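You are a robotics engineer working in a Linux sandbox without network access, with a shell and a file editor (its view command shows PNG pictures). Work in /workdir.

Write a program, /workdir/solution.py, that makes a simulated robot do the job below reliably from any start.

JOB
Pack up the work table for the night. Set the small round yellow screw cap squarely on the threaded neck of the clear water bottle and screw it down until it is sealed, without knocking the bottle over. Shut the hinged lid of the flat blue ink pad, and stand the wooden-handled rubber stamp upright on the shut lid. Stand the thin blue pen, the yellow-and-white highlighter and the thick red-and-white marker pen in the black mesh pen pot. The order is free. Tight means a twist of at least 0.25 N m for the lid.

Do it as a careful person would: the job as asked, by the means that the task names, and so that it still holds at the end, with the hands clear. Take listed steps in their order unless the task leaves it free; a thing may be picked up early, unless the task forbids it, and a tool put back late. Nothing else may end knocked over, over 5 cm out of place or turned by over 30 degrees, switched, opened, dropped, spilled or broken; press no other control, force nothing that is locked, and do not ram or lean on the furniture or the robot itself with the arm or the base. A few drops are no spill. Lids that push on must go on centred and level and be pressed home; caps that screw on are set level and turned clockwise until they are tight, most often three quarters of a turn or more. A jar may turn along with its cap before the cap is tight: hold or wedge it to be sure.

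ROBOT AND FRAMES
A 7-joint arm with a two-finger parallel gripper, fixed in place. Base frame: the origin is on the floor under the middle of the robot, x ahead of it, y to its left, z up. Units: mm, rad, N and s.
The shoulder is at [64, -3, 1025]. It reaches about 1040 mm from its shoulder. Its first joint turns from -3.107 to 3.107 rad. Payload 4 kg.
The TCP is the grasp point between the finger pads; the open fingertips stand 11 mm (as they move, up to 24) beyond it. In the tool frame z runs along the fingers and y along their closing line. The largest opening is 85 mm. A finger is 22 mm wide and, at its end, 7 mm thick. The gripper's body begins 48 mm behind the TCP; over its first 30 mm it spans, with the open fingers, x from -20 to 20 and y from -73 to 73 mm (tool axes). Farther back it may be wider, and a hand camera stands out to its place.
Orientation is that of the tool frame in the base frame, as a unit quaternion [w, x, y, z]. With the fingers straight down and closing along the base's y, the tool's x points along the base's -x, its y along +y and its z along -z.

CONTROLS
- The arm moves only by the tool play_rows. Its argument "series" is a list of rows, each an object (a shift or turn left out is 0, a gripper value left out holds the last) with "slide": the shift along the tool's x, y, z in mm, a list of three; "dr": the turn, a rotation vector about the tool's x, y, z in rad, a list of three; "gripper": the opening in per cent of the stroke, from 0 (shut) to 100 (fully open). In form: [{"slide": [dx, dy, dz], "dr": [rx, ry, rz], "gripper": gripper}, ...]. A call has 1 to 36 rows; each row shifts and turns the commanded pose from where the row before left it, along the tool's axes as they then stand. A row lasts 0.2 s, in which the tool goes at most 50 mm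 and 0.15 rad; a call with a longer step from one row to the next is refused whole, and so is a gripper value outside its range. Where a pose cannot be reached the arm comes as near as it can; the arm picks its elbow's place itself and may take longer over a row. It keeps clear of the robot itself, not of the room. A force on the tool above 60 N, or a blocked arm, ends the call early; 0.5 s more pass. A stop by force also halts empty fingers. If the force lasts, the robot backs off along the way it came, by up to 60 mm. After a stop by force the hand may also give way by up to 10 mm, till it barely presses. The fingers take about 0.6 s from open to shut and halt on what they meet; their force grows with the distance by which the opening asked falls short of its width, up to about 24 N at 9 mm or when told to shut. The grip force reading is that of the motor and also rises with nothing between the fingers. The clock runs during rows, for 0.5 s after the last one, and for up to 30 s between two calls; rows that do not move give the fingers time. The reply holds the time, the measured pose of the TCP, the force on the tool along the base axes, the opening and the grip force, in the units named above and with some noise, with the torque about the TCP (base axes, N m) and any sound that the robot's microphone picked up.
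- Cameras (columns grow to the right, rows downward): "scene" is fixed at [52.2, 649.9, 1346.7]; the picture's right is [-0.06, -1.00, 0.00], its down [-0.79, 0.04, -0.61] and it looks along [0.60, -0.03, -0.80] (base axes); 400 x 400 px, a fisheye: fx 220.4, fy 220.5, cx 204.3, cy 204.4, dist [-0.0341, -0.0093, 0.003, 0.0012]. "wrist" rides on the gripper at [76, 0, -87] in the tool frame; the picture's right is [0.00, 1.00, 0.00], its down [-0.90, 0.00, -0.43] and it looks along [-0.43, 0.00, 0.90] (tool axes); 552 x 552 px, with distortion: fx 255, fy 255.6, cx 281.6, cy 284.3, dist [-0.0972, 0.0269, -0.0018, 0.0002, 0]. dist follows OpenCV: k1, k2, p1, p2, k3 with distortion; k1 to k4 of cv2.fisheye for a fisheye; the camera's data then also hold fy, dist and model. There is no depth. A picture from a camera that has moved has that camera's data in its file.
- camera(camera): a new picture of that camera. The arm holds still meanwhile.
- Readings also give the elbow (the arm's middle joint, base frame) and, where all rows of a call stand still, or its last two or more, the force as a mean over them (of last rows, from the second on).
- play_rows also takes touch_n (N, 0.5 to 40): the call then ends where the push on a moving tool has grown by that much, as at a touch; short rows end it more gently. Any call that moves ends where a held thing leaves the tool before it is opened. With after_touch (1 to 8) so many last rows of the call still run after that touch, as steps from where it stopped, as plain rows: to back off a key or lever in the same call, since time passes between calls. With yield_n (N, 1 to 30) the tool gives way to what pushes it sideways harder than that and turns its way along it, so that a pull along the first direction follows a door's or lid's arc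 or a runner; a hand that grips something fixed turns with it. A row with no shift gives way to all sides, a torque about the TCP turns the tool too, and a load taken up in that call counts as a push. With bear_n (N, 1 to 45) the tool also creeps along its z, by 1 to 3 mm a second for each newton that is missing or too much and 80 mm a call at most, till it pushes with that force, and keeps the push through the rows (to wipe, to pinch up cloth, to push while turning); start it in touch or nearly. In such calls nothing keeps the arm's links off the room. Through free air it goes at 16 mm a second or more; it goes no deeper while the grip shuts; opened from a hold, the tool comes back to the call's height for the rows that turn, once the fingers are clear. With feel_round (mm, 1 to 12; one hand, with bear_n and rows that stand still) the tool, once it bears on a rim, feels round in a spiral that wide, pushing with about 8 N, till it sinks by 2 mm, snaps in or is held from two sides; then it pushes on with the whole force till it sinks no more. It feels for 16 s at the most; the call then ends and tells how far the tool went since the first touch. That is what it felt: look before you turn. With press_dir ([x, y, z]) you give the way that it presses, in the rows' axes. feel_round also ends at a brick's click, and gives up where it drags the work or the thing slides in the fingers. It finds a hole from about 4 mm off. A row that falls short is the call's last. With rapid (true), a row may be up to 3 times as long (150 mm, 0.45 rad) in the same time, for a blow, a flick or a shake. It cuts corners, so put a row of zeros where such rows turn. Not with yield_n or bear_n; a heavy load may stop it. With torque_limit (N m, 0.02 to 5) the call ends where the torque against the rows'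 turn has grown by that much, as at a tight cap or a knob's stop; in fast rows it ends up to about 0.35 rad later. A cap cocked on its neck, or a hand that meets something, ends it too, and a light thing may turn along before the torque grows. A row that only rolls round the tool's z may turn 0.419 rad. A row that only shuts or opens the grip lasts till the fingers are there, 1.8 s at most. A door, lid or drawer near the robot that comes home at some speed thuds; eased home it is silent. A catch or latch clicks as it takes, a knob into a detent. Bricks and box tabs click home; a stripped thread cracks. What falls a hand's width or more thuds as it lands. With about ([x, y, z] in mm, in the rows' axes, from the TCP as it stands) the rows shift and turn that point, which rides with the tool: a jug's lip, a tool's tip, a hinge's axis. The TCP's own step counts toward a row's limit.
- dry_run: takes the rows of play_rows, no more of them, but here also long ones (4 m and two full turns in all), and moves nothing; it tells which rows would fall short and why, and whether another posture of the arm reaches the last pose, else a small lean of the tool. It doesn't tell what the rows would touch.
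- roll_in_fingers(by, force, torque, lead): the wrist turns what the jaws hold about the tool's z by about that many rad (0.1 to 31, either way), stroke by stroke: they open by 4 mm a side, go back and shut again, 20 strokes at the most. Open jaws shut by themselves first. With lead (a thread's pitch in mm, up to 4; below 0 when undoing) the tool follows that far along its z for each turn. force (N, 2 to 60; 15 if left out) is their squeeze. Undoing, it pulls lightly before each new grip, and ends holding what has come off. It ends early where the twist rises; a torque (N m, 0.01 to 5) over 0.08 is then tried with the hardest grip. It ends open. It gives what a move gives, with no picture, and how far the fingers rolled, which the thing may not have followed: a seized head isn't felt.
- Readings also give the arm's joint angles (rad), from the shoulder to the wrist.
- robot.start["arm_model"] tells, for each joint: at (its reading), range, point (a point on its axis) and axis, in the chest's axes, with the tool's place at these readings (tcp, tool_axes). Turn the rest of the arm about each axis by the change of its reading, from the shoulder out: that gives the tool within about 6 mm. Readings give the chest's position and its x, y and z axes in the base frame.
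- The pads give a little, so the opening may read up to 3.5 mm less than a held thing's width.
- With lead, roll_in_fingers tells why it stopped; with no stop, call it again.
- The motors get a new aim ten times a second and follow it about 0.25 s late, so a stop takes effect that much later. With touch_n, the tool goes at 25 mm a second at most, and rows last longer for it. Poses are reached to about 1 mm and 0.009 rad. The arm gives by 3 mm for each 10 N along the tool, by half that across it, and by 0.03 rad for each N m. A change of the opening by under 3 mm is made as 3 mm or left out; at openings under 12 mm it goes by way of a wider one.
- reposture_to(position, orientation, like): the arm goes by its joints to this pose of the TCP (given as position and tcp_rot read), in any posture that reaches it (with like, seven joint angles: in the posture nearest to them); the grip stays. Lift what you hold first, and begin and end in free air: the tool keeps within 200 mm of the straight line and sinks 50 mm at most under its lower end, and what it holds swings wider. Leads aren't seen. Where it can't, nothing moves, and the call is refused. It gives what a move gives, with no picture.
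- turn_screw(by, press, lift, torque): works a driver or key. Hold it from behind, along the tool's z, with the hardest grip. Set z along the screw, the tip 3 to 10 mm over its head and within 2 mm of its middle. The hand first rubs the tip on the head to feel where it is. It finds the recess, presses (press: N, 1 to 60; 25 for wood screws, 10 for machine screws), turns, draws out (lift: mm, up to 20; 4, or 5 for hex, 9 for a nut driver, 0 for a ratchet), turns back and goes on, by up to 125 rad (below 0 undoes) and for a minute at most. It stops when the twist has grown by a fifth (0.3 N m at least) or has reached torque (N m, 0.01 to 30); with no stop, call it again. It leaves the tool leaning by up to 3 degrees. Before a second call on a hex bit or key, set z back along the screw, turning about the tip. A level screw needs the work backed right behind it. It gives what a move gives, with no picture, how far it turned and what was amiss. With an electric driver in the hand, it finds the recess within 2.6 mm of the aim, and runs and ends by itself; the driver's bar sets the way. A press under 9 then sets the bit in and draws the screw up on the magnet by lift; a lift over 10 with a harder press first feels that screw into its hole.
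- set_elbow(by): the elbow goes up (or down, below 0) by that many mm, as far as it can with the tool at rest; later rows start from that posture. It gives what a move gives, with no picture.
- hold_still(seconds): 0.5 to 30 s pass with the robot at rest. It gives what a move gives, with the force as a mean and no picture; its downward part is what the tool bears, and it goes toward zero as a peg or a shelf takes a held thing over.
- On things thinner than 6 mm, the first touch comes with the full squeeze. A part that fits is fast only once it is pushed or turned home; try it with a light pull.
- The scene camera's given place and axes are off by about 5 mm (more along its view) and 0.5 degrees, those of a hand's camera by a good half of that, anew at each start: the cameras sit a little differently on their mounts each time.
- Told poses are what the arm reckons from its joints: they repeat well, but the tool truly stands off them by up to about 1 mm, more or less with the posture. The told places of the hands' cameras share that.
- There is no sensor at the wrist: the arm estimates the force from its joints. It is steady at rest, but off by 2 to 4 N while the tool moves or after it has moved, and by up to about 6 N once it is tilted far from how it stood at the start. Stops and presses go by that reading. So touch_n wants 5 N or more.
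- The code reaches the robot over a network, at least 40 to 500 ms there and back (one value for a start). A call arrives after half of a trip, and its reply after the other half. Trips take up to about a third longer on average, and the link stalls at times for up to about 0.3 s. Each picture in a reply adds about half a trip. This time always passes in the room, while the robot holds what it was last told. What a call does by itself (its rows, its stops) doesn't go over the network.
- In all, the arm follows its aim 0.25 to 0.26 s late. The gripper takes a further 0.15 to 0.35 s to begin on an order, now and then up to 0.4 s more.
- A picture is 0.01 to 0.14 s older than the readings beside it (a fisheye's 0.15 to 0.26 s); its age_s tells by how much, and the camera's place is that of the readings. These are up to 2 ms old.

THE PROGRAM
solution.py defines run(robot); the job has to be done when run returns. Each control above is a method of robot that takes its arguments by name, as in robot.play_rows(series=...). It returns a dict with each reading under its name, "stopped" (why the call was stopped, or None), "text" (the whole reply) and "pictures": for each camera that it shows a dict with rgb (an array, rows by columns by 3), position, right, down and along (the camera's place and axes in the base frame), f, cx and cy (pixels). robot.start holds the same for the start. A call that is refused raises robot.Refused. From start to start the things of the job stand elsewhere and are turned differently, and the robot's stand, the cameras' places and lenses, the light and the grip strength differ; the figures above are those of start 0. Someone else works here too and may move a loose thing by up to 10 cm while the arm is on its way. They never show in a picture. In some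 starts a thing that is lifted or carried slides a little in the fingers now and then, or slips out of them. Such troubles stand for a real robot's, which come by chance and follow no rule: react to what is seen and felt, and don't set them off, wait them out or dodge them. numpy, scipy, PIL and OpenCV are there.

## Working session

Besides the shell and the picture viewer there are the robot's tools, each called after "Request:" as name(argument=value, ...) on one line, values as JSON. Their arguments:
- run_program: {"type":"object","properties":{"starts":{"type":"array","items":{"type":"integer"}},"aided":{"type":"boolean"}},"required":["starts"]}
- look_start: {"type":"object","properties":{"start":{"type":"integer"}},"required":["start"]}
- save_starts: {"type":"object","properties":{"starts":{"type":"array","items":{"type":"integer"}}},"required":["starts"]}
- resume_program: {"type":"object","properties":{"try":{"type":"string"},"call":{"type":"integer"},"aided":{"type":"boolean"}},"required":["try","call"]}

Start 0 reads:
time_s: 0.0
position: [256.1, 275.8, 1130.3]
tcp_rot: [0.0, 0.0, 1.0, 0.0]
ft_force: [0.0, 0.0, 0.0]
torque: [0.0, 0.0, 0.0]
width: 85.1
gripper_force: 0.1
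joint angles: [0.934, 0.058, -0.016, 1.529, 0.0, 1.555, 2.192]
elbow: [78.9, 16.0, 1445.1]
chest position: [0.1, -0.1, 1024.9]
chest axes: [[1.0, -0.0002, 0.0], [0.0002, 1.0, 0.0], [0.0, 0.0, 1.0]]
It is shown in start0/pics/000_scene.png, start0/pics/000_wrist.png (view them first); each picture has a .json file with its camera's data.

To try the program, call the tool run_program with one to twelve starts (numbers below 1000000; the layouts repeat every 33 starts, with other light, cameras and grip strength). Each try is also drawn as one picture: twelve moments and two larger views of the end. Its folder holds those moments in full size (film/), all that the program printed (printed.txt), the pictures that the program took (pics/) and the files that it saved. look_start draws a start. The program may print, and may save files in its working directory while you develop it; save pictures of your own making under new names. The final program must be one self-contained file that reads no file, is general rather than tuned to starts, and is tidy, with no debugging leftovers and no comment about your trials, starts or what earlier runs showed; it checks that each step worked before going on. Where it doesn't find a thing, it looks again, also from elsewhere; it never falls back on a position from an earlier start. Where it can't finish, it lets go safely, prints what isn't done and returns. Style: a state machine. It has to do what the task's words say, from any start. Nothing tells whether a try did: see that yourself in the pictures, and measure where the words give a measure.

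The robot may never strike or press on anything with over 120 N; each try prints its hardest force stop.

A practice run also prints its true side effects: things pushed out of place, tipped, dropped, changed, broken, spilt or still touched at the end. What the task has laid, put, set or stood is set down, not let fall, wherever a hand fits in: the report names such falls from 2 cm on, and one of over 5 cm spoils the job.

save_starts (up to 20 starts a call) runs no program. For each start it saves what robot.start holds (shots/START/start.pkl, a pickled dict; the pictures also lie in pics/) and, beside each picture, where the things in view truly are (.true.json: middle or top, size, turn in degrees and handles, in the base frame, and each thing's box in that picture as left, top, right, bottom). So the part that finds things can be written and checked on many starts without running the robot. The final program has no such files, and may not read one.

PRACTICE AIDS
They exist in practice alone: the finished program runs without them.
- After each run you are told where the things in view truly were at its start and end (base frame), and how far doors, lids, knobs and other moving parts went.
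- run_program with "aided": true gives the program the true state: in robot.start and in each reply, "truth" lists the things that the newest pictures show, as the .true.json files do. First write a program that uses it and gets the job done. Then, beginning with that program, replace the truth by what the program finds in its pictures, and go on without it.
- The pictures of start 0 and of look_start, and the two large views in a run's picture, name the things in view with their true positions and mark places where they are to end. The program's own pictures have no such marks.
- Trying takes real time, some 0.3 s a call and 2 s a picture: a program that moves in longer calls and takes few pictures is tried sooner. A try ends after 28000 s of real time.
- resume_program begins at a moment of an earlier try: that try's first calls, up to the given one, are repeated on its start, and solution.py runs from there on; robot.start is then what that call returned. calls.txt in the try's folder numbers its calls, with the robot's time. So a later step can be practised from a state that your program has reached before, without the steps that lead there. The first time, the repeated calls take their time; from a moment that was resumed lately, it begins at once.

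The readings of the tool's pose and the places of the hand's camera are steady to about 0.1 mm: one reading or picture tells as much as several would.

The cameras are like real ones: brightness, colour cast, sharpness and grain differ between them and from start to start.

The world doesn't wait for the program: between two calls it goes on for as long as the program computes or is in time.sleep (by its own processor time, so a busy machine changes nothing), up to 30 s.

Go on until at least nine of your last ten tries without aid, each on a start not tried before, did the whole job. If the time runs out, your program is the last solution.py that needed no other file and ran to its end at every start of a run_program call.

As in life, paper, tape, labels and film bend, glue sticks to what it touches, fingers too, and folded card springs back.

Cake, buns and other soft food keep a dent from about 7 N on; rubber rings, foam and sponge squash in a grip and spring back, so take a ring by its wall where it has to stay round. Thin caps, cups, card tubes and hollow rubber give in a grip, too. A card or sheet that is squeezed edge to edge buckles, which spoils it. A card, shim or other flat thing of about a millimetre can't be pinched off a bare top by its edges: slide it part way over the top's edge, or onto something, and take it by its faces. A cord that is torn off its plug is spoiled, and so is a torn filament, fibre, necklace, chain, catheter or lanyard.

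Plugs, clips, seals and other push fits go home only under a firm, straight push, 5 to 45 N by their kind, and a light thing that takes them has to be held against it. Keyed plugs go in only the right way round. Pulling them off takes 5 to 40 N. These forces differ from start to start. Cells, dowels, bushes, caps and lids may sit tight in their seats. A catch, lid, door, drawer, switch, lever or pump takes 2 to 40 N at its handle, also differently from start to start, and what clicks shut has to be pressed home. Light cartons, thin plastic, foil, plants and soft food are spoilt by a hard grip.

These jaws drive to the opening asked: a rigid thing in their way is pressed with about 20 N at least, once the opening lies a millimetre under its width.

```bash
cd /workdir; ls -laR . | head -50; cat start0/pics/*.json; nproc; free -g; python3 -c "import cv2, scipy, numpy; print(cv2.__version__, scipy.__version__, numpy.__version__)"; python3 --version; pip list 2>/dev/null
```

```text
.:
total 16
drwxr-xr-x  4 agent agent 4096 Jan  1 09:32 .
drwxr-xr-x 22 root  root  4096 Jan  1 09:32 ..
drwxr-xr-x  2 agent agent 4096 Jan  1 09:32 pics
drwxr-xr-x  3 agent agent 4096 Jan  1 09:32 start0

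./pics:
total 8
drwxr-xr-x 2 agent agent 4096 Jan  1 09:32 .
drwxr-xr-x 4 agent agent 4096 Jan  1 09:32 ..

./start0:
total 12
drwxr-xr-x 3 agent agent 4096 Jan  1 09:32 .
drwxr-xr-x 4 agent agent 4096 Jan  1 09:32 ..
drwxr-xr-x 2 agent agent 4096 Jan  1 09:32 pics

./start0/pics:
total 732
drwxr-xr-x 2 agent agent   4096 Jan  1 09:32 .
drwxr-xr-x 3 agent agent   4096 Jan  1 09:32 ..
-rw-r--r-- 1 agent agent    272 Jan  1  1970 000_scene.json
-rw-r--r-- 1 agent agent 233954 Jan  1  1970 000_scene.png
-rw-r--r-- 1 agent agent    273 Jan  1  1970 000_wrist.json
-rw-r--r-- 1 agent agent 493208 Jan  1  1970 000_wrist.png
{"position": [52.2, 649.9, 1346.7], "right": [-0.0559, -0.9984, 0.0], "down": [-0.7949, 0.0445, -0.6052], "along": [0.6042, -0.0339, -0.7961], "f": 220.4, "cx": 204.3, "cy": 204.4, "fy": 220.5, "dist": [-0.0341, -0.0093, 0.003, 0.0012], "model": "fisheye", "age_s": 0.175}{"position": [180.1, 275.0, 1218.8], "right": [0.0002, 1.0, -0.0016], "down": [0.9027, 0.0005, 0.4302], "along": [0.4302, -0.0015, -0.9027], "f": 255.0, "cx": 281.6, "cy": 284.3, "fy": 255.6, "dist": [-0.0972, 0.0269, -0.0018, 0.0002, 0], "model": "radial", "age_s": 0.022}2
               total        used        free      shared  buff/cache   available
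Mem:               3           0           3           0           0           3
Swap:              0           0           0
4.12.0 1.16.1 2.3.5
Python 3.13.15
```

View /workdir/start0/pics/000_scene.png

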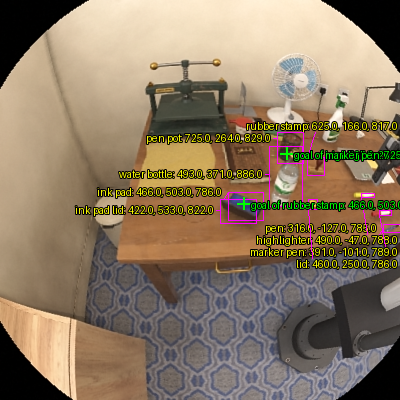

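View /workdir/start0/pics/000_wrist.png

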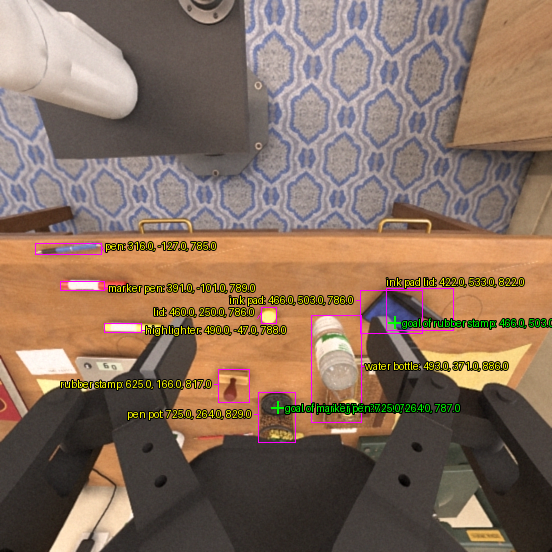

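Request:
save_starts(starts=[0,1,2,3,4,5,6,7,8,9,10,11,12,13,14,15,16,17,18,19])

```text
shots/0: start.pkl, pics/000_scene.true.json, pics/000_wrist.true.json
shots/1: start.pkl, pics/000_scene.true.json, pics/000_wrist.true.json
shots/2: start.pkl, pics/000_scene.true.json, pics/000_wrist.true.json
shots/3: start.pkl, pics/000_scene.true.json, pics/000_wrist.true.json
shots/4: start.pkl, pics/000_scene.true.json, pics/000_wrist.true.json
shots/5: start.pkl, pics/000_scene.true.json, pics/000_wrist.true.json
shots/6: start.pkl, pics/000_scene.true.json, pics/000_wrist.true.json
shots/7: start.pkl, pics/000_scene.true.json, pics/000_wrist.true.json
shots/8: start.pkl, pics/000_scene.true.json, pics/000_wrist.true.json
shots/9: start.pkl, pics/000_scene.true.json, pics/000_wrist.true.json
shots/10: start.pkl, pics/000_scene.true.json, pics/000_wrist.true.json
shots/11: start.pkl, pics/000_scene.true.json, pics/000_wrist.true.json
shots/12: start.pkl, pics/000_scene.true.json, pics/000_wrist.true.json
shots/13: start.pkl, pics/000_scene.true.json, pics/000_wrist.true.json
shots/14: start.pkl, pics/000_scene.true.json, pics/000_wrist.true.json
shots/15: start.pkl, pics/000_scene.true.json, pics/000_wrist.true.json
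shots/16: start.pkl, pics/000_scene.true.json, pics/000_wrist.true.json
shots/17: start.pkl, pics/000_scene.true.json, pics/000_wrist.true.json
shots/18: start.pkl, pics/000_scene.true.json, pics/000_wrist.true.json
shots/19: start.pkl, pics/000_scene.true.json, pics/000_wrist.true.json
```

```bash
cd /workdir; ls -R shots/0; cat shots/0/pics/*.true.json; python3 -c "
import pickle
s=pickle.load(open('shots/0/start.pkl','rb'))
for k,v in s.items():
    if k=='pictures':
        for c,p in v.items():
            print(c,{a:(b if a!='rgb' else b.shape) for a,b in p.items()})
    else: print(k,v)
"
```

```text
shots/0:
pics
start.pkl

shots/0/pics:
000_scene.json
000_scene.png
000_scene.true.json
000_wrist.json
000_wrist.png
000_wrist.true.json
{"time_s": 0.0, "things": [{"name": "water bottle", "centre": [493.0, 371.0, 886.0], "size": [64.0, 64.0, 213.0], "yaw": -116.0, "tilt": 0, "foot_top_z": [780.0, 993.0], "box": [269, 146, 302, 206]}, {"name": "ink pad lid", "centre": [422.0, 533.0, 822.0], "handles": [[413.0, 540.0, 855.0]], "moves": "turns", "axis": [-0.57, -0.82, 0.0], "pivot": [436.0, 524.0, 789.0], "now": 110.0, "shut_open": [0.0, 180.0], "box": [220, 199, 256, 223]}, {"name": "rubber stamp", "centre": [625.0, 166.0, 817.0], "size": [66.0, 30.0, 75.0], "yaw": 84.0, "tilt": 0, "foot_top_z": [780.0, 855.0], "box": [307, 157, 324, 175]}, {"name": "ink pad", "centre": [466.0, 503.0, 786.0], "size": [110.0, 72.0, 12.0], "yaw": 56.0, "tilt": 0, "foot_top_z": [780.0, 792.0], "box": [228, 192, 263, 220]}, {"name": "pen", "centre": [316.0, -127.0, 785.0], "size": [142.0, 12.0, 10.0], "yaw": -84.0, "tilt": 0, "foot_top_z": [780.0, 790.0], "box": [383, 224, 400, 232]}, {"name": "pen pot", "centre": [725.0, 264.0, 829.0], "size": [80.0, 80.0, 98.0], "yaw": -51.0, "tilt": 0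, "foot_top_z": [780.0, 878.0], "box": [277, 132, 303, 163]}, {"name": "highlighter", "centre": [490.0, -47.0, 788.0], "size": [17.0, 17.0, 107.0], "yaw": 0.0, "tilt": 90, "foot_top_z": [777.0, 800.0], "box": [361, 193, 374, 197]}, {"name": "marker pen", "centre": [391.0, -101.0, 789.0], "size": [18.0, 18.0, 119.0], "yaw": 0.0, "tilt": 90, "foot_top_z": [777.0, 801.0], "box": [379, 210, 391, 215]}, {"name": "lid", "centre": [460.0, 250.0, 786.0], "size": [32.0, 32.0, 13.0], "yaw": -90.0, "tilt": 0, "foot_top_z": [780.0, 793.0], "box": [308, 199, 317, 209]}]}{"time_s": 0.0, "things": [{"name": "water bottle", "centre": [493.0, 371.0, 886.0], "size": [64.0, 64.0, 213.0], "yaw": -116.0, "tilt": 0, "foot_top_z": [780.0, 993.0], "box": [311, 315, 361, 422]}, {"name": "ink pad lid", "centre": [422.0, 533.0, 822.0], "handles": [[413.0, 540.0, 855.0]], "moves": "turns", "axis": [-0.57, -0.82, 0.0], "pivot": [436.0, 524.0, 789.0], "now": 110.0, "shut_open": [0.0, 180.0], "box": [386, 288, 453, 330]}, {"name": "rubber stamp", "centre": [625.0, 166.0, 817.0], "size": [66.0, 30.0, 75.0], "yaw": 84.0, "tilt": 0, "foot_top_z": [780.0, 855.0], "box": [218, 369, 249, 402]}, {"name": "ink pad", "centre": [466.0, 503.0, 786.0], "size": [110.0, 72.0, 12.0], "yaw": 56.0, "tilt": 0, "foot_top_z": [780.0, 792.0], "box": [360, 290, 422, 333]}, {"name": "pen", "centre": [316.0, -127.0, 785.0], "size": [142.0, 12.0, 10.0], "yaw": -84.0, "tilt": 0, "foot_top_z": [780.0, 790.0], "box": [35, 243, 101, 254]}, {"name": "pen pot", "centre": [725.0, 264.0, 829.0], "size": [80.0, 80.0, 98.0], "yaw": -51.0, "tilt": 0, "foot_top_z": [780.0, 878.0], "box": [258, 392, 295, 442]}, {"name": "highlighter", "centre": [490.0, -47.0, 788.0], "size": [17.0, 17.0, 107.0], "yaw": 0.0, "tilt": 90, "foot_top_z": [777.0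, 800.0], "box": [104, 323, 141, 332]}, {"name": "marker pen", "centre": [391.0, -101.0, 789.0], "size": [18.0, 18.0, 119.0], "yaw": 0.0, "tilt": 90, "foot_top_z": [777.0, 801.0], "box": [60, 281, 104, 290]}, {"name": "lid", "centre": [460.0, 250.0, 786.0], "size": [32.0, 32.0, 13.0], "yaw": -90.0, "tilt": 0, "foot_top_z": [780.0, 793.0], "box": [261, 307, 276, 323]}]}stopped None
text time_s: 0.0
position: [256.1, 275.8, 1130.3]
tcp_rot: [0.0, 0.0, 1.0, 0.0]
ft_force: [0.0, 0.0, 0.0]
torque: [0.0, 0.0, 0.0]
width: 85.1
gripper_force: 0.1
joint angles: [0.934, 0.058, -0.016, 1.529, 0.0, 1.555, 2.192]
elbow: [78.9, 16.0, 1445.1]
chest position: [0.1, -0.1, 1024.9]
chest axes: [[1.0, -0.0002, 0.0], [0.0002, 1.0, 0.0], [0.0, 0.0, 1.0]]
time_s 0.0
position [256.1, 275.8, 1130.3]
tcp_rot [0.0, 0.0, 1.0, 0.0]
ft_force [0.0, 0.0, 0.0]
torque [0.0, 0.0, 0.0]
width 85.1
gripper_force 0.1
joint angles [0.934, 0.058, -0.016, 1.529, 0.0, 1.555, 2.192]
elbow [78.9, 16.0, 1445.1]
chest position [0.1, -0.1, 1024.9]
chest axes [[1.0, -0.0002, 0.0], [0.0002, 1.0, 0.0], [0.0, 0.0, 1.0]]
scene {'position': array([  52.2,  649.9, 1346.7]), 'right': array([-0.0559, -0.9984,  0.    ]), 'down': array([-0.7949,  0.0445, -0.6052]), 'along': array([ 0.6042, -0.0339, -0.7961]), 'f': 220.4, 'cx': 204.3, 'cy': 204.4, 'fy': 220.5, 'dist': array([-0.0341, -0.0093,  0.003 ,  0.0012]), 'model': 'fisheye', 'age_s': 0.175, 'rgb': (400, 400, 3)}
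wrist {'position': array([ 180.1,  275. , 1218.8]), 'right': array([ 2.0e-04,  1.0e+00, -1.6e-03]), 'down': array([9.027e-01, 5.000e-04, 4.302e-01]), 'along': array([ 0.4302, -0.0015, -0.9027]), 'f': 255.0, 'cx': 281.6, 'cy': 284.3, 'fy': 255.6, 'dist': array([-0.0972,  0.0269, -0.0018,  0.0002,  0.    ]), 'model': 'radial', 'age_s': 0.022, 'rgb': (552, 552, 3)}
arm_model {'at': [0.93427, 0.0576, -0.01501, 1.52926, 0.0007, 1.55544, 2.19248], 'range': [[-3.05433, 3.05433], [-2.19911, 2.19911], [-3.05433, 3.05433], [0.03491, 2.53073], [-3.05433, 3.05433], [-2.04204, 2.04204], [-3.05433, 3.05433]], 'point': [[60.0, 0.0, -128.4], [64.3, -3.2, 0.0], [76.6, 2.8, 210.0], [78.7, 16.2, 420.1], [194.8, 189.3, 416.7], [256.4, 275.6, 415.1], [256.1, 275.6, 247.6]], 'axis': [[0.0, 0.0, 1.0], [-0.8042, 0.5944, 0.0], [-0.0342, -0.0463, -0.9983], [-0.813, 0.5823, 0.0009], [-0.5822, -0.8129, 0.016], [-0.813, 0.5823, 0.0001], [0.0005, 0.0005, 1.0]], 'slides': [False, False, False, False, False, False, False], 'tcp': [256.1, 275.5, 105.6], 'tool_axes': [[-1.0, -0.0002, 0.0005], [-0.0002, 1.0, -0.0005], [-0.0005, -0.0005, -1.0]]}
```

Request:
save_starts(starts=[20,21,22,23,24,25,26,27,28,29,30,31,32])

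```text
shots/20: start.pkl, pics/000_scene.true.json, pics/000_wrist.true.json
shots/21: start.pkl, pics/000_scene.true.json, pics/000_wrist.true.json
shots/22: start.pkl, pics/000_scene.true.json, pics/000_wrist.true.json
shots/23: start.pkl, pics/000_scene.true.json, pics/000_wrist.true.json
shots/24: start.pkl, pics/000_scene.true.json, pics/000_wrist.true.json
shots/25: start.pkl, pics/000_scene.true.json, pics/000_wrist.true.json
shots/26: start.pkl, pics/000_scene.true.json, pics/000_wrist.true.json
shots/27: start.pkl, pics/000_scene.true.json, pics/000_wrist.true.json
shots/28: start.pkl, pics/000_scene.true.json, pics/000_wrist.true.json
shots/29: start.pkl, pics/000_scene.true.json, pics/000_wrist.true.json
shots/30: start.pkl, pics/000_scene.true.json, pics/000_wrist.true.json
shots/31: start.pkl, pics/000_scene.true.json, pics/000_wrist.true.json
shots/32: start.pkl, pics/000_scene.true.json, pics/000_wrist.true.json
```

```bash
cd /workdir; cat > tab.py <<'E'
import pickle,json,glob,numpy as np
for s in range(33):
    try: st=pickle.load(open(f'shots/{s}/start.pkl','rb'))
    except: continue
    th={}
    for c in ('scene','wrist'):
        for t in json.load(open(f'shots/{s}/pics/000_{c}.true.json'))['things']:
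            th.setdefault(t['name'],t).setdefault('seen',[]).append(c[0])
    print('==',s,st['position'],st['tcp_rot'],st['joint angles'],st['chest position'],st['pictures']['scene']['position'])
    for n in sorted(th):
        t=th[n]; print('   ',n,t['centre'],t.get('size'),t.get('yaw'),t.get('tilt'),t.get('foot_top_z'),t.get('now',''),t.get('axis',''),t['seen'])
E
python3 tab.py | head -210
```

```text
== 0 [256.1, 275.8, 1130.3] [0.0, 0.0, 1.0, 0.0] [0.934, 0.058, -0.016, 1.529, 0.0, 1.555, 2.192] [0.1, -0.1, 1024.9] [  52.2  649.9 1346.7]
    highlighter [490.0, -47.0, 788.0] [17.0, 17.0, 107.0] 0.0 90 [777.0, 800.0]   ['s', 'w']
    ink pad [466.0, 503.0, 786.0] [110.0, 72.0, 12.0] 56.0 0 [780.0, 792.0]   ['s', 'w']
    ink pad lid [422.0, 533.0, 822.0] None None None None 110.0 [-0.57, -0.82, 0.0] ['s', 'w']
    lid [460.0, 250.0, 786.0] [32.0, 32.0, 13.0] -90.0 0 [780.0, 793.0]   ['s', 'w']
    marker pen [391.0, -101.0, 789.0] [18.0, 18.0, 119.0] 0.0 90 [777.0, 801.0]   ['s', 'w']
    pen [316.0, -127.0, 785.0] [142.0, 12.0, 10.0] -84.0 0 [780.0, 790.0]   ['s', 'w']
    pen pot [725.0, 264.0, 829.0] [80.0, 80.0, 98.0] -51.0 0 [780.0, 878.0]   ['s', 'w']
    rubber stamp [625.0, 166.0, 817.0] [66.0, 30.0, 75.0] 84.0 0 [780.0, 855.0]   ['s', 'w']
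    water bottle [493.0, 371.0, 886.0] [64.0, 64.0, 213.0] -116.0 0 [780.0, 993.0]   ['s', 'w']
== 1 [369.7, 69.9, 1171.1] [-0.001, 0.0, 1.0, 0.0] [2.063, -0.419, 1.264, 1.473, 0.407, 1.784, 2.405] [-0.0, -0.0, 1024.8] [ 222.7  500.1 1347.3]
    highlighter [590.0, -97.0, 788.0] [17.0, 17.0, 107.0] 0.0 90 [777.0, 800.0]   ['s', 'w']
    ink pad [496.0, 477.0, 786.0] [110.0, 72.0, 12.0] -114.0 0 [780.0, 792.0]   ['s', 'w']
    ink pad lid [545.0, 455.0, 822.0] None None None None 110.0 [0.41, 0.91, 0.0] ['s', 'w']
    lid [560.0, 200.0, 786.0] [32.0, 32.0, 13.0] -90.0 0 [780.0, 793.0]   ['s', 'w']
    marker pen [491.0, -151.0, 789.0] [18.0, 18.0, 119.0] 0.0 90 [777.0, 801.0]   ['s', 'w']
    marker pen cap [492.0, -99.0, 789.0] [18.0, 18.0, 45.0] 0.0 90 [777.0, 801.0]   ['s', 'w']
    pen [582.0, 78.0, 785.0] [142.0, 12.0, 10.0] 177.0 0 [780.0, 790.0]   ['s', 'w']
    pen pot [757.0, 2.0, 829.0] [80.0, 80.0, 98.0] 97.0 0 [780.0, 878.0]   ['s', 'w']
    rubber stamp [691.0, 267.0, 817.0] [66.0, 30.0, 75.0] -96.0 0 [780.0, 855.0]   ['s', 'w']
    water bottle [455.0, 8.0, 886.0] [64.0, 64.0, 213.0] 70.0 0 [780.0, 993.0]   ['s', 'w']
== 2 [426.7, -79.2, 1137.4] [0.0, 0.001, 1.0, 0.001] [0.391, 0.161, 0.747, 1.426, -0.11, 1.597, -2.796] [0.1, 0.1, 1024.7] [ 221.8 -648.5 1346.8]
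    highlighter [540.0, -47.0, 788.0] [17.0, 17.0, 107.0] 0.0 90 [777.0, 800.0]   ['s', 'w']
    highlighter cap [541.0, 0.0, 788.0] [17.0, 17.0, 40.0] 0.0 90 [777.0, 799.0]   ['s', 'w']
    ink pad lid [450.0, 531.0, 822.0] None None None None 110.0 [0.92, -0.39, 0.0] ['s', 'w']
    kitchen scale tare button [644.0, -175.0, 799.0] None None None None -0.0 [0.0, 0.0, -1.0] ['s', 'w']
    marker pen [441.0, -101.0, 789.0] [18.0, 18.0, 119.0] 0.0 90 [777.0, 801.0]   ['s', 'w']
    marker pen cap [442.0, -49.0, 789.0] [18.0, 18.0, 45.0] 0.0 90 [777.0, 801.0]   ['s', 'w']
    pen [676.0, 119.0, 785.0] [142.0, 12.0, 10.0] -62.0 0 [780.0, 790.0]   ['s', 'w']
    pen pot [788.0, 289.0, 829.0] [80.0, 80.0, 98.0] -20.0 0 [780.0, 878.0]   ['s', 'w']
    rubber stamp [451.0, 342.0, 817.0] [66.0, 30.0, 75.0] 22.0 0 [780.0, 855.0]   ['s', 'w']
    water bottle [575.0, 91.0, 886.0] [64.0, 64.0, 213.0] 136.0 0 [780.0, 993.0]   ['s', 'w']
== 3 [347.1, 145.9, 1132.7] [0.0, 0.0, 1.0, 0.0] [0.272, 0.023, -0.199, 1.559, 0.005, 1.56, 2.67] [0.1, -0.0, 1024.7] [ 402.6 -648.9 1507.4]
    highlighter [591.0, -97.0, 788.0] [17.0, 17.0, 107.0] 0.0 90 [777.0, 800.0]   ['s', 'w']
    ink pad [456.0, 203.0, 786.0] [110.0, 72.0, 12.0] -113.0 0 [780.0, 792.0]   ['s', 'w']
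    ink pad lid [505.0, 182.0, 822.0] None None None None 110.0 [0.39, 0.92, 0.0] ['s', 'w']
    lid [560.0, 200.0, 786.0] [32.0, 32.0, 13.0] -90.0 0 [780.0, 793.0]   ['s', 'w']
    marker pen [491.0, -151.0, 789.0] [18.0, 18.0, 119.0] 0.0 90 [777.0, 801.0]   ['s', 'w']
    marker pen cap [492.0, -98.0, 789.0] [18.0, 18.0, 45.0] 0.0 90 [777.0, 801.0]   ['s', 'w']
    pen [444.0, 29.0, 785.0] [142.0, 12.0, 10.0] -95.0 0 [780.0, 790.0]   ['s', 'w']
    pen pot [744.0, 86.0, 829.0] [80.0, 80.0, 98.0] 54.0 0 [780.0, 878.0]   ['s', 'w']
    rubber stamp [678.0, 232.0, 817.0] [66.0, 30.0, 75.0] 46.0 0 [780.0, 855.0]   ['s', 'w']
    water bottle [592.0, 36.0, 886.0] [64.0, 64.0, 213.0] 111.0 0 [780.0, 993.0]   ['s', 'w']
== 4 [198.8, 319.7, 1104.5] [0.0, -0.001, 1.0, 0.001] [1.154, 0.084, -0.003, 1.583, 0.0, 1.473, 1.984] [0.2, -0.1, 1024.8] [ 401.9 -497.  1349.2]
    highlighter [491.0, 3.0, 788.0] [17.0, 17.0, 107.0] 0.0 90 [777.0, 800.0]   ['s', 'w']
    ink pad [355.0, 407.0, 786.0] [110.0, 72.0, 12.0] -4.0 0 [780.0, 792.0]   ['s', 'w']
    ink pad lid [359.0, 460.0, 822.0] None None None None 110.0 [-1.0, 0.07, 0.0] ['s', 'w']
    lid [460.0, 300.0, 786.0] [32.0, 32.0, 13.0] -90.0 0 [780.0, 793.0]   ['s', 'w']
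    marker pen [391.0, -51.0, 789.0] [18.0, 18.0, 119.0] 0.0 90 [777.0, 801.0]   ['s', 'w']
    pen [395.0, 101.0, 785.0] [142.0, 12.0, 10.0] -166.0 0 [780.0, 790.0]   ['s', 'w']
    pen pot [721.0, 97.0, 829.0] [80.0, 80.0, 98.0] -49.0 0 [780.0, 878.0]   ['s', 'w']
    rubber stamp [693.0, 265.0, 817.0] [66.0, 30.0, 75.0] -14.0 0 [780.0, 855.0]   ['s', 'w']
    water bottle [576.0, 181.0, 886.0] [64.0, 64.0, 213.0] -98.0 0 [780.0, 993.0]   ['s', 'w']
== 5 [96.1, 363.7, 1167.9] [-0.001, 0.001, 1.0, 0.001] [1.534, 0.124, 0.08, 1.337, -0.01, 1.681, 1.684] [-0.0, -0.1, 1024.9] [ 400.8 -646.6 1349.9]
    highlighter [491.0, 3.0, 788.0] [17.0, 17.0, 107.0] 0.0 90 [777.0, 800.0]   ['s', 'w']
    ink pad [364.0, 432.0, 786.0] [110.0, 72.0, 12.0] 77.0 0 [780.0, 792.0]   ['s', 'w']
    ink pad lid [312.0, 444.0, 822.0] None None None None 110.0 [-0.22, -0.98, 0.0] ['s', 'w']
    marker pen [391.0, -51.0, 789.0] [18.0, 18.0, 119.0] 0.0 90 [777.0, 801.0]   ['s', 'w']
    pen [363.0, 211.0, 785.0] [142.0, 12.0, 10.0] 77.0 0 [780.0, 790.0]   ['s', 'w']
    pen pot [711.0, 316.0, 829.0] [80.0, 80.0, 98.0] -37.0 0 [780.0, 878.0]   ['s', 'w']
    rubber stamp [496.0, 520.0, 817.0] [66.0, 30.0, 75.0] 13.0 0 [780.0, 855.0]   ['s', 'w']
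    water bottle [562.0, 220.0, 886.0] [64.0, 64.0, 213.0] 162.0 0 [780.0, 993.0]   ['s', 'w']
== 6 [391.6, 227.9, 1143.1] [-0.002, 0.002, 1.0, 0.001] [0.469, 0.222, -0.171, 1.3, 0.035, 1.625, 2.505] [-0.0, 0.1, 1024.8] [ 398.9  647.4 1507.4]
    highlighter [590.0, -47.0, 788.0] [17.0, 17.0, 107.0] 0.0 90 [777.0, 800.0]   ['s', 'w']
    ink pad [457.0, 394.0, 786.0] [110.0, 72.0, 12.0] 93.0 0 [780.0, 792.0]   ['s', 'w']
    ink pad lid [403.0, 391.0, 822.0] None None None None 110.0 [0.05, -1.0, 0.0] ['s', 'w']
    lid [560.0, 250.0, 786.0] [32.0, 32.0, 13.0] -90.0 0 [780.0, 793.0]   ['s', 'w']
    marker pen [491.0, -101.0, 789.0] [18.0, 18.0, 119.0] 0.0 90 [777.0, 801.0]   ['s', 'w']
    pen [518.0, 84.0, 785.0] [142.0, 12.0, 10.0] 63.0 0 [780.0, 790.0]   ['s', 'w']
    pen pot [764.0, 37.0, 829.0] [80.0, 80.0, 98.0] -175.0 0 [780.0, 878.0]   ['s', 'w']
    rubber stamp [747.0, 250.0, 817.0] [66.0, 30.0, 75.0] 160.0 0 [780.0, 855.0]   ['s', 'w']
    water bottle [461.0, 219.0, 886.0] [64.0, 64.0, 213.0] 136.0 0 [780.0, 993.0]   ['s', 'w']
== 7 [212.6, 310.1, 1176.1] [0.0, 0.0, 1.0, 0.0] [1.121, 0.08, 0.012, 1.358, -0.002, 1.703, 2.033] [0.0, -0.2, 1024.8] [ 221.8  649.3 1506.5]
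    highlighter [490.0, -97.0, 788.0] [17.0, 17.0, 107.0] 0.0 90 [777.0, 800.0]   ['s', 'w']
    ink pad [582.0, 221.0, 786.0] [110.0, 72.0, 12.0] -87.0 0 [780.0, 792.0]   ['s', 'w']
    ink pad lid [636.0, 223.0, 822.0] None None None None 110.0 [-0.05, 1.0, 0.0] ['s', 'w']
    marker pen [391.0, -151.0, 789.0] [18.0, 18.0, 119.0] 0.0 90 [777.0, 801.0]   ['s', 'w']
    pen [388.0, 180.0, 785.0] [142.0, 12.0, 10.0] -109.0 0 [780.0, 790.0]   ['s', 'w']
    pen pot [727.0, 54.0, 829.0] [80.0, 80.0, 98.0] 164.0 0 [780.0, 878.0]   ['s', 'w']
    rubber stamp [528.0, 349.0, 817.0] [66.0, 30.0, 75.0] 105.0 0 [780.0, 855.0]   ['s', 'w']
    water bottle [584.0, 95.0, 886.0] [64.0, 64.0, 213.0] 90.0 0 [780.0, 993.0]   ['s', 'w']
== 8 [358.6, 114.3, 1214.9] [0.001, 0.001, 1.0, 0.0] [0.321, 0.037, -0.044, 1.279, 0.002, 1.824, 2.777] [-0.1, 0.1, 1024.8] [ 402.2 -649.2 1506.9]
    highlighter [541.0, -97.0, 788.0] [17.0, 17.0, 107.0] 0.0 90 [777.0, 800.0]   ['s', 'w']
    ink pad [539.0, 349.0, 786.0] [110.0, 72.0, 12.0] 81.0 0 [780.0, 792.0]   ['s', 'w']
    ink pad lid [486.0, 357.0, 822.0] None None None None 110.0 [-0.15, -0.99, 0.0] ['s', 'w']
    marker pen [441.0, -151.0, 789.0] [18.0, 18.0, 119.0] 0.0 90 [777.0, 801.0]   ['s', 'w']
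    pen [445.0, 82.0, 785.0] [142.0, 12.0, 10.0] -114.0 0 [780.0, 790.0]   ['s', 'w']
    pen pot [655.0, 154.0, 829.0] [80.0, 80.0, 98.0] -37.0 0 [780.0, 878.0]   ['s', 'w']
    rubber stamp [812.0, 74.0, 817.0] [66.0, 30.0, 75.0] -73.0 0 [780.0, 855.0]   ['s', 'w']
    water bottle [611.0, -13.0, 886.0] [64.0, 64.0, 213.0] 116.0 0 [780.0, 993.0]   ['s', 'w']
== 9 [367.8, -79.4, 1176.4] [0.0, 0.0, 1.0, 0.0] [-0.105, 0.01, 0.155, 1.431, -0.002, 1.7, -2.883] [-0.1, 0.1, 1024.9] [ 401.7 -648.5 1506.8]
    highlighter [540.0, -47.0, 788.0] [17.0, 17.0, 107.0] 0.0 90 [777.0, 800.0]   ['s', 'w']
    highlighter cap [541.0, 0.0, 788.0] [17.0, 17.0, 40.0] 0.0 90 [777.0, 799.0]   ['s', 'w']
    ink pad [466.0, 566.0, 786.0] [110.0, 72.0, 12.0] -151.0 0 [780.0, 792.0]   ['s', 'w']
    ink pad lid [492.0, 519.0, 822.0] None None None None 110.0 [0.87, 0.49, 0.0] ['s', 'w']
    marker pen [441.0, -101.0, 789.0] [18.0, 18.0, 119.0] 0.0 90 [777.0, 801.0]   ['s', 'w']
    marker pen cap [442.0, -49.0, 789.0] [18.0, 18.0, 45.0] 0.0 90 [777.0, 801.0]   ['s', 'w']
    pen [455.0, 221.0, 785.0] [142.0, 12.0, 10.0] 97.0 0 [780.0, 790.0]   ['s', 'w']
    pen pot [611.0, 142.0, 829.0] [80.0, 80.0, 98.0] -23.0 0 [780.0, 878.0]   ['s', 'w']
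    rubber stamp [842.0, 92.0, 817.0] [66.0, 30.0, 75.0] 125.0 0 [780.0, 855.0]   ['s', 'w']
    water bottle [400.0, 33.0, 886.0] [64.0, 64.0, 213.0] -43.0 0 [780.0, 993.0]   ['s', 'w']
== 10 [369.5, -69.7, 1165.3] [0.0, 0.0, 1.0, 0.001] [-2.199, -0.428, -1.295, 1.442, -0.422, 1.803, -2.316] [-0.1, 0.1, 1024.7] [  50.2  496.6 1348.7]
    highlighter [541.0, -97.0, 788.0] [17.0, 17.0, 107.0] 0.0 90 [777.0, 800.0]   ['s', 'w']
    highlighter cap [541.0, -50.0, 788.0] [17.0, 17.0, 40.0] 0.0 90 [777.0, 799.0]   ['s', 'w']
    ink pad [514.0, 361.0, 786.0] [110.0, 72.0, 12.0] 118.0 0 [780.0, 792.0]   ['s', 'w']
    ink pad lid [467.0, 336.0, 822.0] None None None None 110.0 [0.47, -0.88, 0.0] ['s', 'w']
    marker pen [441.0, -151.0, 789.0] [18.0, 18.0, 119.0] 0.0 90 [777.0, 801.0]   ['s', 'w']
    marker pen cap [442.0, -98.0, 789.0] [18.0, 18.0, 45.0] 0.0 90 [777.0, 801.0]   ['s', 'w']
    pen [396.0, 32.0, 785.0] [142.0, 12.0, 10.0] 64.0 0 [780.0, 790.0]   ['s', 'w']
    pen pot [767.0, 83.0, 829.0] [80.0, 80.0, 98.0] -156.0 0 [780.0, 878.0]   ['s', 'w']
    rubber stamp [462.0, 130.0, 817.0] [66.0, 30.0, 75.0] 1.0 0 [780.0, 855.0]   ['s', 'w']
    water bottle [624.0, 139.0, 886.0] [64.0, 64.0, 213.0] -79.0 0 [780.0, 993.0]   ['s', 'w']
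== 11 [357.4, 118.8, 1192.5] [-0.003, -0.002, 1.0, 0.002] [2.206, -0.339, 1.349, 1.389, 0.335, 1.817, 2.36] [0.0, -0.1, 1024.7] [ 398.5 -648.1 1506.9]
    highlighter [490.0, -97.0, 788.0] [17.0, 17.0, 107.0] 0.0 90 [777.0, 800.0]   ['s', 'w']
    ink pad [391.0, 536.0, 786.0] [110.0, 72.0, 12.0] -13.0 0 [780.0, 792.0]   ['s', 'w']
    ink pad lid [404.0, 588.0, 822.0] None None None None 110.0 [-0.97, 0.23, 0.0] ['s', 'w']
    lid [460.0, 200.0, 786.0] [32.0, 32.0, 13.0] -90.0 0 [780.0, 793.0]   ['s', 'w']
    marker pen [391.0, -151.0, 789.0] [18.0, 18.0, 119.0] 0.0 90 [777.0, 801.0]   ['s', 'w']
    pen [398.0, 11.0, 785.0] [142.0, 12.0, 10.0] 84.0 0 [780.0, 790.0]   ['s', 'w']
    pen pot [707.0, 164.0, 829.0] [80.0, 80.0, 98.0] 141.0 0 [780.0, 878.0]   ['s', 'w']
    rubber stamp [584.0, 118.0, 817.0] [66.0, 30.0, 75.0] 40.0 0 [780.0, 855.0]   ['s', 'w']
    water bottle [369.0, 214.0, 886.0] [64.0, 64.0, 213.0] -175.0 0 [780.0, 993.0]   ['s', 'w']
== 12 [376.2, 3.0, 1152.2] [0.001, 0.0, 1.0, 0.0] [-1.951, -0.442, -1.278, 1.491, -0.431, 1.768, -2.527] [-0.2, 0.1, 1024.8] [ 221.2  646.6 1349.4]
    highlighter [590.0, -97.0, 788.0] [17.0, 17.0, 107.0] 0.0 90 [777.0, 800.0]   ['s', 'w']
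    highlighter cap [591.0, -50.0, 788.0] [17.0, 17.0, 40.0] 0.0 90 [777.0, 799.0]   ['s', 'w']
    ink pad [520.0, 444.0, 786.0] [110.0, 72.0, 12.0] 106.0 0 [780.0, 792.0]   ['s', 'w']
    ink pad lid [469.0, 429.0, 822.0] None None None None 110.0 [0.28, -0.96, 0.0] ['s', 'w']
    marker pen [491.0, -151.0, 789.0] [18.0, 18.0, 119.0] 0.0 90 [777.0, 801.0]   ['s', 'w']
    marker pen cap [492.0, -99.0, 789.0] [18.0, 18.0, 45.0] 0.0 90 [777.0, 801.0]   ['s', 'w']
    pen [474.0, 6.0, 785.0] [142.0, 12.0, 10.0] 110.0 0 [780.0, 790.0]   ['s', 'w']
    pen pot [714.0, 88.0, 829.0] [80.0, 80.0, 98.0] 19.0 0 [780.0, 878.0]   ['s', 'w']
    rubber stamp [650.0, 206.0, 817.0] [66.0, 30.0, 75.0] 128.0 0 [780.0, 855.0]   ['s', 'w']
    water bottle [784.0, 201.0, 886.0] [64.0, 64.0, 213.0] -150.0 0 [780.0, 993.0]   ['s', 'w']
== 13 [171.7, 334.5, 1179.5] [0.0, 0.0, 1.0, 0.0] [1.306, 0.098, 0.072, 1.328, -0.007, 1.717, 1.906] [0.0, 0.1, 1024.8] [ 221.2  497.  1508. ]
    highlighter [490.0, -47.0, 788.0] [17.0, 17.0, 107.0] 0.0 90 [777.0, 800.0]   ['s', 'w']
    ink pad [439.0, 453.0, 786.0] [110.0, 72.0, 12.0] -26.0 0 [780.0, 792.0]   ['s', 'w']
    ink pad lid [462.0, 501.0, 822.0] None None None None 110.0 [-0.9, 0.44, 0.0] ['s', 'w']
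    marker pen [391.0, -101.0, 789.0] [18.0, 18.0, 119.0] 0.0 90 [777.0, 801.0]   ['s', 'w']
    pen [482.0, -159.0, 785.0] [142.0, 12.0, 10.0] 148.0 0 [780.0, 790.0]   ['s', 'w']
    pen pot [604.0, 106.0, 829.0] [80.0, 80.0, 98.0] 54.0 0 [780.0, 878.0]   ['s', 'w']
    rubber stamp [425.0, 321.0, 817.0] [66.0, 30.0, 75.0] 99.0 0 [780.0, 855.0]   ['s', 'w']
    water bottle [362.0, 40.0, 886.0] [64.0, 64.0, 213.0] -81.0 0 [780.0, 993.0]   ['s', 'w']
== 14 [140.0, 349.1, 1161.2] [0.0, 0.0, 1.0, 0.001] [1.356, 0.106, 0.017, 1.377, -0.002, 1.658, 1.803] [0.2, 0.0, 1025.0] [ 221.2  497.  1508. ]
    highlighter [490.0, -47.0, 788.0] [17.0, 17.0, 107.0] 0.0 90 [777.0, 800.0]   ['s', 'w']
    ink pad [476.0, 513.0, 786.0] [110.0, 72.0, 12.0] 169.0 0 [780.0, 792.0]   ['s', 'w']
    ink pad lid [466.0, 460.0, 822.0] None None None None 110.0 [0.98, -0.19, 0.0] ['s', 'w']
    marker pen [391.0, -101.0, 789.0] [18.0, 18.0, 119.0] 0.0 90 [777.0, 801.0]   ['s', 'w']
    pen [328.0, -48.0, 785.0] [142.0, 12.0, 10.0] 63.0 0 [780.0, 790.0]   ['s', 'w']
    pen pot [718.0, 187.0, 829.0] [80.0, 80.0, 98.0] 128.0 0 [780.0, 878.0]   ['s', 'w']
    rubber stamp [391.0, 259.0, 817.0] [66.0, 30.0, 75.0] 172.0 0 [780.0, 855.0]   ['s', 'w']
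    water bottle [336.0, 109.0, 886.0] [64.0, 64.0, 213.0] 154.0 0 [780.0, 993.0]   ['s', 'w']
== 15 [126.0, 354.6, 1104.2] [0.0, 0.0, 1.0, 0.0] [1.379, 0.113, -0.005, 1.55, 0.0, 1.477, 1.758] [0.0, -0.1, 1024.7] [ 220.6  498.4 1346.4]
    highlighter [540.0, -47.0, 788.0] [17.0, 17.0, 107.0] 0.0 90 [777.0, 800.0]   ['s', 'w']
    ink pad [448.0, 542.0, 786.0] [110.0, 72.0, 12.0] -173.0 0 [780.0, 792.0]   ['s', 'w']
    ink pad lid [454.0, 489.0, 822.0] None None None None 110.0 [0.99, 0.12, 0.0] ['s', 'w']
    marker pen [441.0, -101.0, 789.0] [18.0, 18.0, 119.0] 0.0 90 [777.0, 801.0]   ['s', 'w']
    pen [566.0, 122.0, 785.0] [142.0, 12.0, 10.0] -104.0 0 [780.0, 790.0]   ['s', 'w']
    pen pot [674.0, 72.0, 829.0] [80.0, 80.0, 98.0] -148.0 0 [780.0, 878.0]   ['s', 'w']
    rubber stamp [675.0, 339.0, 817.0] [66.0, 30.0, 75.0] -135.0 0 [780.0, 855.0]   ['s', 'w']
    water bottle [396.0, 113.0, 886.0] [64.0, 64.0, 213.0] -18.0 0 [780.0, 993.0]   ['s', 'w']
== 16 [350.8, -135.9, 1194.3] [0.0, 0.0, 1.0, 0.0] [0.014, 0.017, 0.473, 1.368, -0.009, 1.758, -2.686] [-0.1, 0.0, 1024.8] [  49.4 -647.5 1507. ]
    highlighter [491.0, -47.0, 788.0] [17.0, 17.0, 107.0] 0.0 90 [777.0, 800.0]   ['s', 'w']
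    ink pad [373.0, 404.0, 786.0] [110.0, 72.0, 12.0] -148.0 0 [780.0, 792.0]   ['s', 'w']
    ink pad lid [401.0, 358.0, 822.0] None None None None 110.0 [0.85, 0.52, 0.0] ['s', 'w']
    marker pen [391.0, -101.0, 789.0] [18.0, 18.0, 119.0] 0.0 90 [777.0, 801.0]   ['s', 'w']
    marker pen cap [392.0, -48.0, 789.0] [18.0, 18.0, 45.0] 0.0 90 [777.0, 801.0]   ['s', 'w']
    pen [453.0, -188.0, 785.0] [142.0, 12.0, 10.0] 97.0 0 [780.0, 790.0]   ['s', 'w']
    pen pot [616.0, 86.0, 829.0] [80.0, 80.0, 98.0] 89.0 0 [780.0, 878.0]   ['s', 'w']
    rubber stamp [512.0, 356.0, 817.0] [66.0, 30.0, 75.0] 84.0 0 [780.0, 855.0]   ['s', 'w']
    water bottle [551.0, 269.0, 886.0] [64.0, 64.0, 213.0] -18.0 0 [780.0, 993.0]   ['s', 'w']
== 17 [368.5, 76.6, 1184.8] [0.0, 0.0, 1.0, 0.0] [2.082, -0.389, 1.285, 1.424, 0.384, 1.813, 2.419] [-0.0, 0.1, 1024.8] [ 401.4  500.4 1346.2]
    highlighter [540.0, -47.0, 788.0] [17.0, 17.0, 107.0] 0.0 90 [777.0, 800.0]   ['s', 'w']
    highlighter cap [541.0, 0.0, 788.0] [17.0, 17.0, 40.0] 0.0 90 [777.0, 799.0]   ['s', 'w']
    ink pad [489.0, 594.0, 786.0] [110.0, 72.0, 12.0] -127.0 0 [780.0, 792.0]   ['s', 'w']
    ink pad lid [532.0, 561.0, 822.0] None None None None 110.0 [0.6, 0.8, 0.0] ['s', 'w']
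    marker pen [441.0, -101.0, 789.0] [18.0, 18.0, 119.0] 0.0 90 [777.0, 801.0]   ['s', 'w']
    marker pen cap [442.0, -49.0, 789.0] [18.0, 18.0, 45.0] 0.0 90 [777.0, 801.0]   ['s', 'w']
    pen [413.0, 112.0, 785.0] [142.0, 12.0, 10.0] 127.0 0 [780.0, 790.0]   ['s', 'w']
    pen pot [794.0, 145.0, 829.0] [80.0, 80.0, 98.0] 149.0 0 [780.0, 878.0]   ['s', 'w']
    rubber stamp [517.0, 367.0, 817.0] [66.0, 30.0, 75.0] 179.0 0 [780.0, 855.0]   ['s', 'w']
    water bottle [619.0, 124.0, 886.0] [64.0, 64.0, 213.0] 138.0 0 [780.0, 993.0]   ['s', 'w']
== 18 [450.5, -75.3, 1141.6] [-0.001, 0.0, 1.0, 0.0] [0.229, 0.209, 0.555, 1.34, -0.11, 1.623, -2.829] [0.2, -0.0, 1024.7] [ 223.4  499.9 1348.5]
    highlighter [541.0, -97.0, 788.0] [17.0, 17.0, 107.0] 0.0 90 [777.0, 800.0]   ['s', 'w']
    highlighter cap [541.0, -50.0, 788.0] [17.0, 17.0, 40.0] 0.0 90 [777.0, 799.0]   ['s', 'w']
    ink pad [520.0, 343.0, 786.0] [110.0, 72.0, 12.0] 10.0 0 [780.0, 792.0]   ['s', 'w']
    ink pad lid [510.0, 396.0, 822.0] None None None None 110.0 [-0.98, -0.18, 0.0] ['s', 'w']
    kitchen scale tare button [644.0, -225.0, 799.0] None None None None -0.0 [0.0, 0.0, -1.0] ['s', 'w']
    marker pen [441.0, -151.0, 789.0] [18.0, 18.0, 119.0] 0.0 90 [777.0, 801.0]   ['s', 'w']
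    marker pen cap [442.0, -98.0, 789.0] [18.0, 18.0, 45.0] 0.0 90 [777.0, 801.0]   ['s', 'w']
    pen [478.0, 107.0, 785.0] [142.0, 12.0, 10.0] 143.0 0 [780.0, 790.0]   ['s', 'w']
    pen pot [799.0, 132.0, 829.0] [80.0, 80.0, 98.0] -16.0 0 [780.0, 878.0]   ['s', 'w']
    rubber stamp [813.0, 253.0, 817.0] [66.0, 30.0, 75.0] 101.0 0 [780.0, 855.0]   ['s', 'w']
    water bottle [629.0, 115.0, 886.0] [64.0, 64.0, 213.0] 95.0 0 [780.0, 993.0]   ['s', 'w']
== 19 [168.6, 390.1, 1103.9] [0.0, 0.0, 1.0, 0.0] [1.29, 0.218, -0.007, 1.422, 0.002, 1.501, 1.843] [-0.0, 0.0, 1024.9] [ 221.7  497.1 1348.4]
    highlighter [491.0, 3.0, 788.0] [17.0, 17.0, 107.0] 0.0 90 [777.0, 800.0]   ['s', 'w']
    ink pad [362.0, 364.0, 786.0] [110.0, 72.0, 12.0] 20.0 0 [780.0, 792.0]   ['s', 'w']
    ink pad lid [343.0, 414.0, 822.0] None None None None 110.0 [-0.94, -0.35, 0.0] ['s', 'w']
    lid [460.0, 300.0, 786.0] [32.0, 32.0, 13.0] -90.0 0 [780.0, 793.0]   ['s', 'w']
    marker pen [391.0, -51.0, 789.0] [18.0, 18.0, 119.0] 0.0 90 [777.0, 801.0]   ['s', 'w']
    pen [374.0, 104.0, 785.0] [142.0, 12.0, 10.0] -60.0 0 [780.0, 790.0]   ['s', 'w']
    pen pot [542.0, 131.0, 829.0] [80.0, 80.0, 98.0] 171.0 0 [780.0, 878.0]   ['s', 'w']
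    rubber stamp [500.0, 419.0, 817.0] [66.0, 30.0, 75.0] -95.0 0 [780.0, 855.0]   ['s', 'w']
    water bottle [537.0, 253.0, 886.0] [64.0, 64.0, 213.0] 45.0 0 [780.0, 993.0]   ['s', 'w']
== 20 [366.7, -83.4, 1140.2] [0.0, 0.0, 1.0, 0.001] [-2.232, -0.449, -1.29, 1.524, -0.436, 1.735, -2.246] [0.1, 0.1, 1024.9] [ 402.   498.6 1506.9]
    highlighter [491.0, -47.0, 788.0] [17.0, 17.0, 107.0] 0.0 90 [777.0, 800.0]   ['s', 'w']
    highlighter cap [491.0, 0.0, 788.0] [17.0, 17.0, 40.0] 0.0 90 [777.0, 799.0]   ['s', 'w']
    ink pad [488.0, 515.0, 786.0] [110.0, 72.0, 12.0] 170.0 0 [780.0, 792.0]   ['s', 'w']
    ink pad lid [479.0, 462.0, 822.0] None None None None 110.0 [0.99, -0.17, 0.0] ['s', 'w']
    kitchen scale tare button [594.0, -175.0, 799.0] None None None None -0.0 [0.0, 0.0, -1.0] ['s', 'w']
    marker pen [391.0, -101.0, 789.0] [18.0, 18.0, 119.0] 0.0 90 [777.0, 801.0]   ['s', 'w']Traceback (most recent call last):
  File "/workdir/tab.py", line 11, in <module>
    t=th[n]; print('   ',n,t['centre'],t.get('size'),t.get('yaw'),t.get('tilt'),t.get('foot_top_z'),t.get('now',''),t.get('axis',''),t['seen'])
             ~~~~~^^^^^^^^^^^^^^^^^^^^^^^^^^^^^^^^^^^^^^^^^^^^^^^^^^^^^^^^^^^^^^^^^^^^^^^^^^^^^^^^^^^^^^^^^^^^^^^^^^^^^^^^^^^^^^^^^^^^^^^^^^^^^
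BrokenPipeError: [Errno 32] Broken pipe
```

```bash
cd /workdir; cat > tab.py <<'E'
import pickle,json,glob,numpy as np
for s in range(33):
    st=pickle.load(open(f'shots/{s}/start.pkl','rb'))
    th={}
    for c in ('scene','wrist'):
        for t in json.load(open(f'shots/{s}/pics/000_{c}.true.json'))['things']:
            th.setdefault(t['name'],t)
    f=lambda n:(f"{th[n]['centre'][0]:.0f},{th[n]['centre'][1]:.0f}"+(f"@{th[n]['yaw']:.0f}" if n in('pen','ink pad','rubber stamp') else '')) if n in th else '-'
    print(s,'j1 %.1f'%st['joint angles'][0],*[n[:3]+' '+f(n) for n in ('lid','water bottle','pen pot','pen','rubber stamp','ink pad','marker pen')])
E
python3 tab.py | tail -13
python3 - <<'E'
from PIL import Image
import numpy as np
for k,ss in enumerate([(1,2,3,4),(5,6,7,8)]):
    im=Image.new('RGB',(1104,1104))
    for i,s in enumerate(ss):
        im.paste(Image.open(f'/workdir/shots/{s}/pics/000_wrist.png'),((i%2)*552,(i//2)*552))
    im.save(f'/tmp/m{k}.png')
im=Image.new('RGB',(1600,800))
for i,s in enumerate(range(1,9)):
    im.paste(Image.open(f'/workdir/shots/{s}/pics/000_scene.png'),((i%4)*400,(i//4)*400))
im.save('/tmp/ms.png')
E
```

```text
20 j1 -2.2 lid - wat 353,96 pen 734,149 pen 356,180@-171 rub 612,74@-140 ink 488,515@170 mar 391,-101
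21 j1 1.2 lid - wat 445,180 pen 677,126 pen 641,-24@-83 rub 771,259@27 ink 550,343@-135 mar 491,-101
22 j1 1.1 lid - wat 595,141 pen 802,152 pen 406,237@83 rub 722,321@-143 ink 525,414@20 mar 441,-51
23 j1 1.4 lid - wat 624,65 pen 585,203 pen 436,165@-71 rub 523,339@-24 ink 459,566@169 mar 441,-101
24 j1 2.2 lid - wat 524,78 pen 680,94 pen 363,69@91 rub 673,336@30 ink 432,424@16 mar 441,-101
25 j1 1.9 lid 460,300 wat 540,187 pen 641,308 pen 360,206@-41 rub 781,247@19 ink 356,641@48 mar 391,-51
26 j1 1.1 lid - wat 645,97 pen 802,88 pen 452,12@10 rub 573,227@-61 ink 462,414@-139 mar 441,-151
27 j1 0.9 lid 460,250 wat 450,365 pen 718,124 pen 530,55@7 rub 419,175@32 ink 370,523@121 mar 391,-101
28 j1 2.1 lid 460,250 wat 420,140 pen 702,118 pen 532,46@1 rub 500,441@-142 ink 338,495@-80 mar 391,-101
29 j1 -0.0 lid - wat 581,252 pen 545,36 pen 435,107@-123 rub 766,174@140 ink 405,545@-104 mar 441,-151
30 j1 1.9 lid - wat 609,104 pen 775,83 pen 359,82@-91 rub 498,341@120 ink 546,445@-3 mar 441,-101
31 j1 -0.2 lid - wat 794,243 pen 793,112 pen 684,95@90 rub 634,276@-173 ink 522,423@86 mar 491,-101
32 j1 2.1 lid 510,250 wat 463,116 pen 808,267 pen 598,57@171 rub 682,156@35 ink 511,429@-95 mar 441,-101
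```

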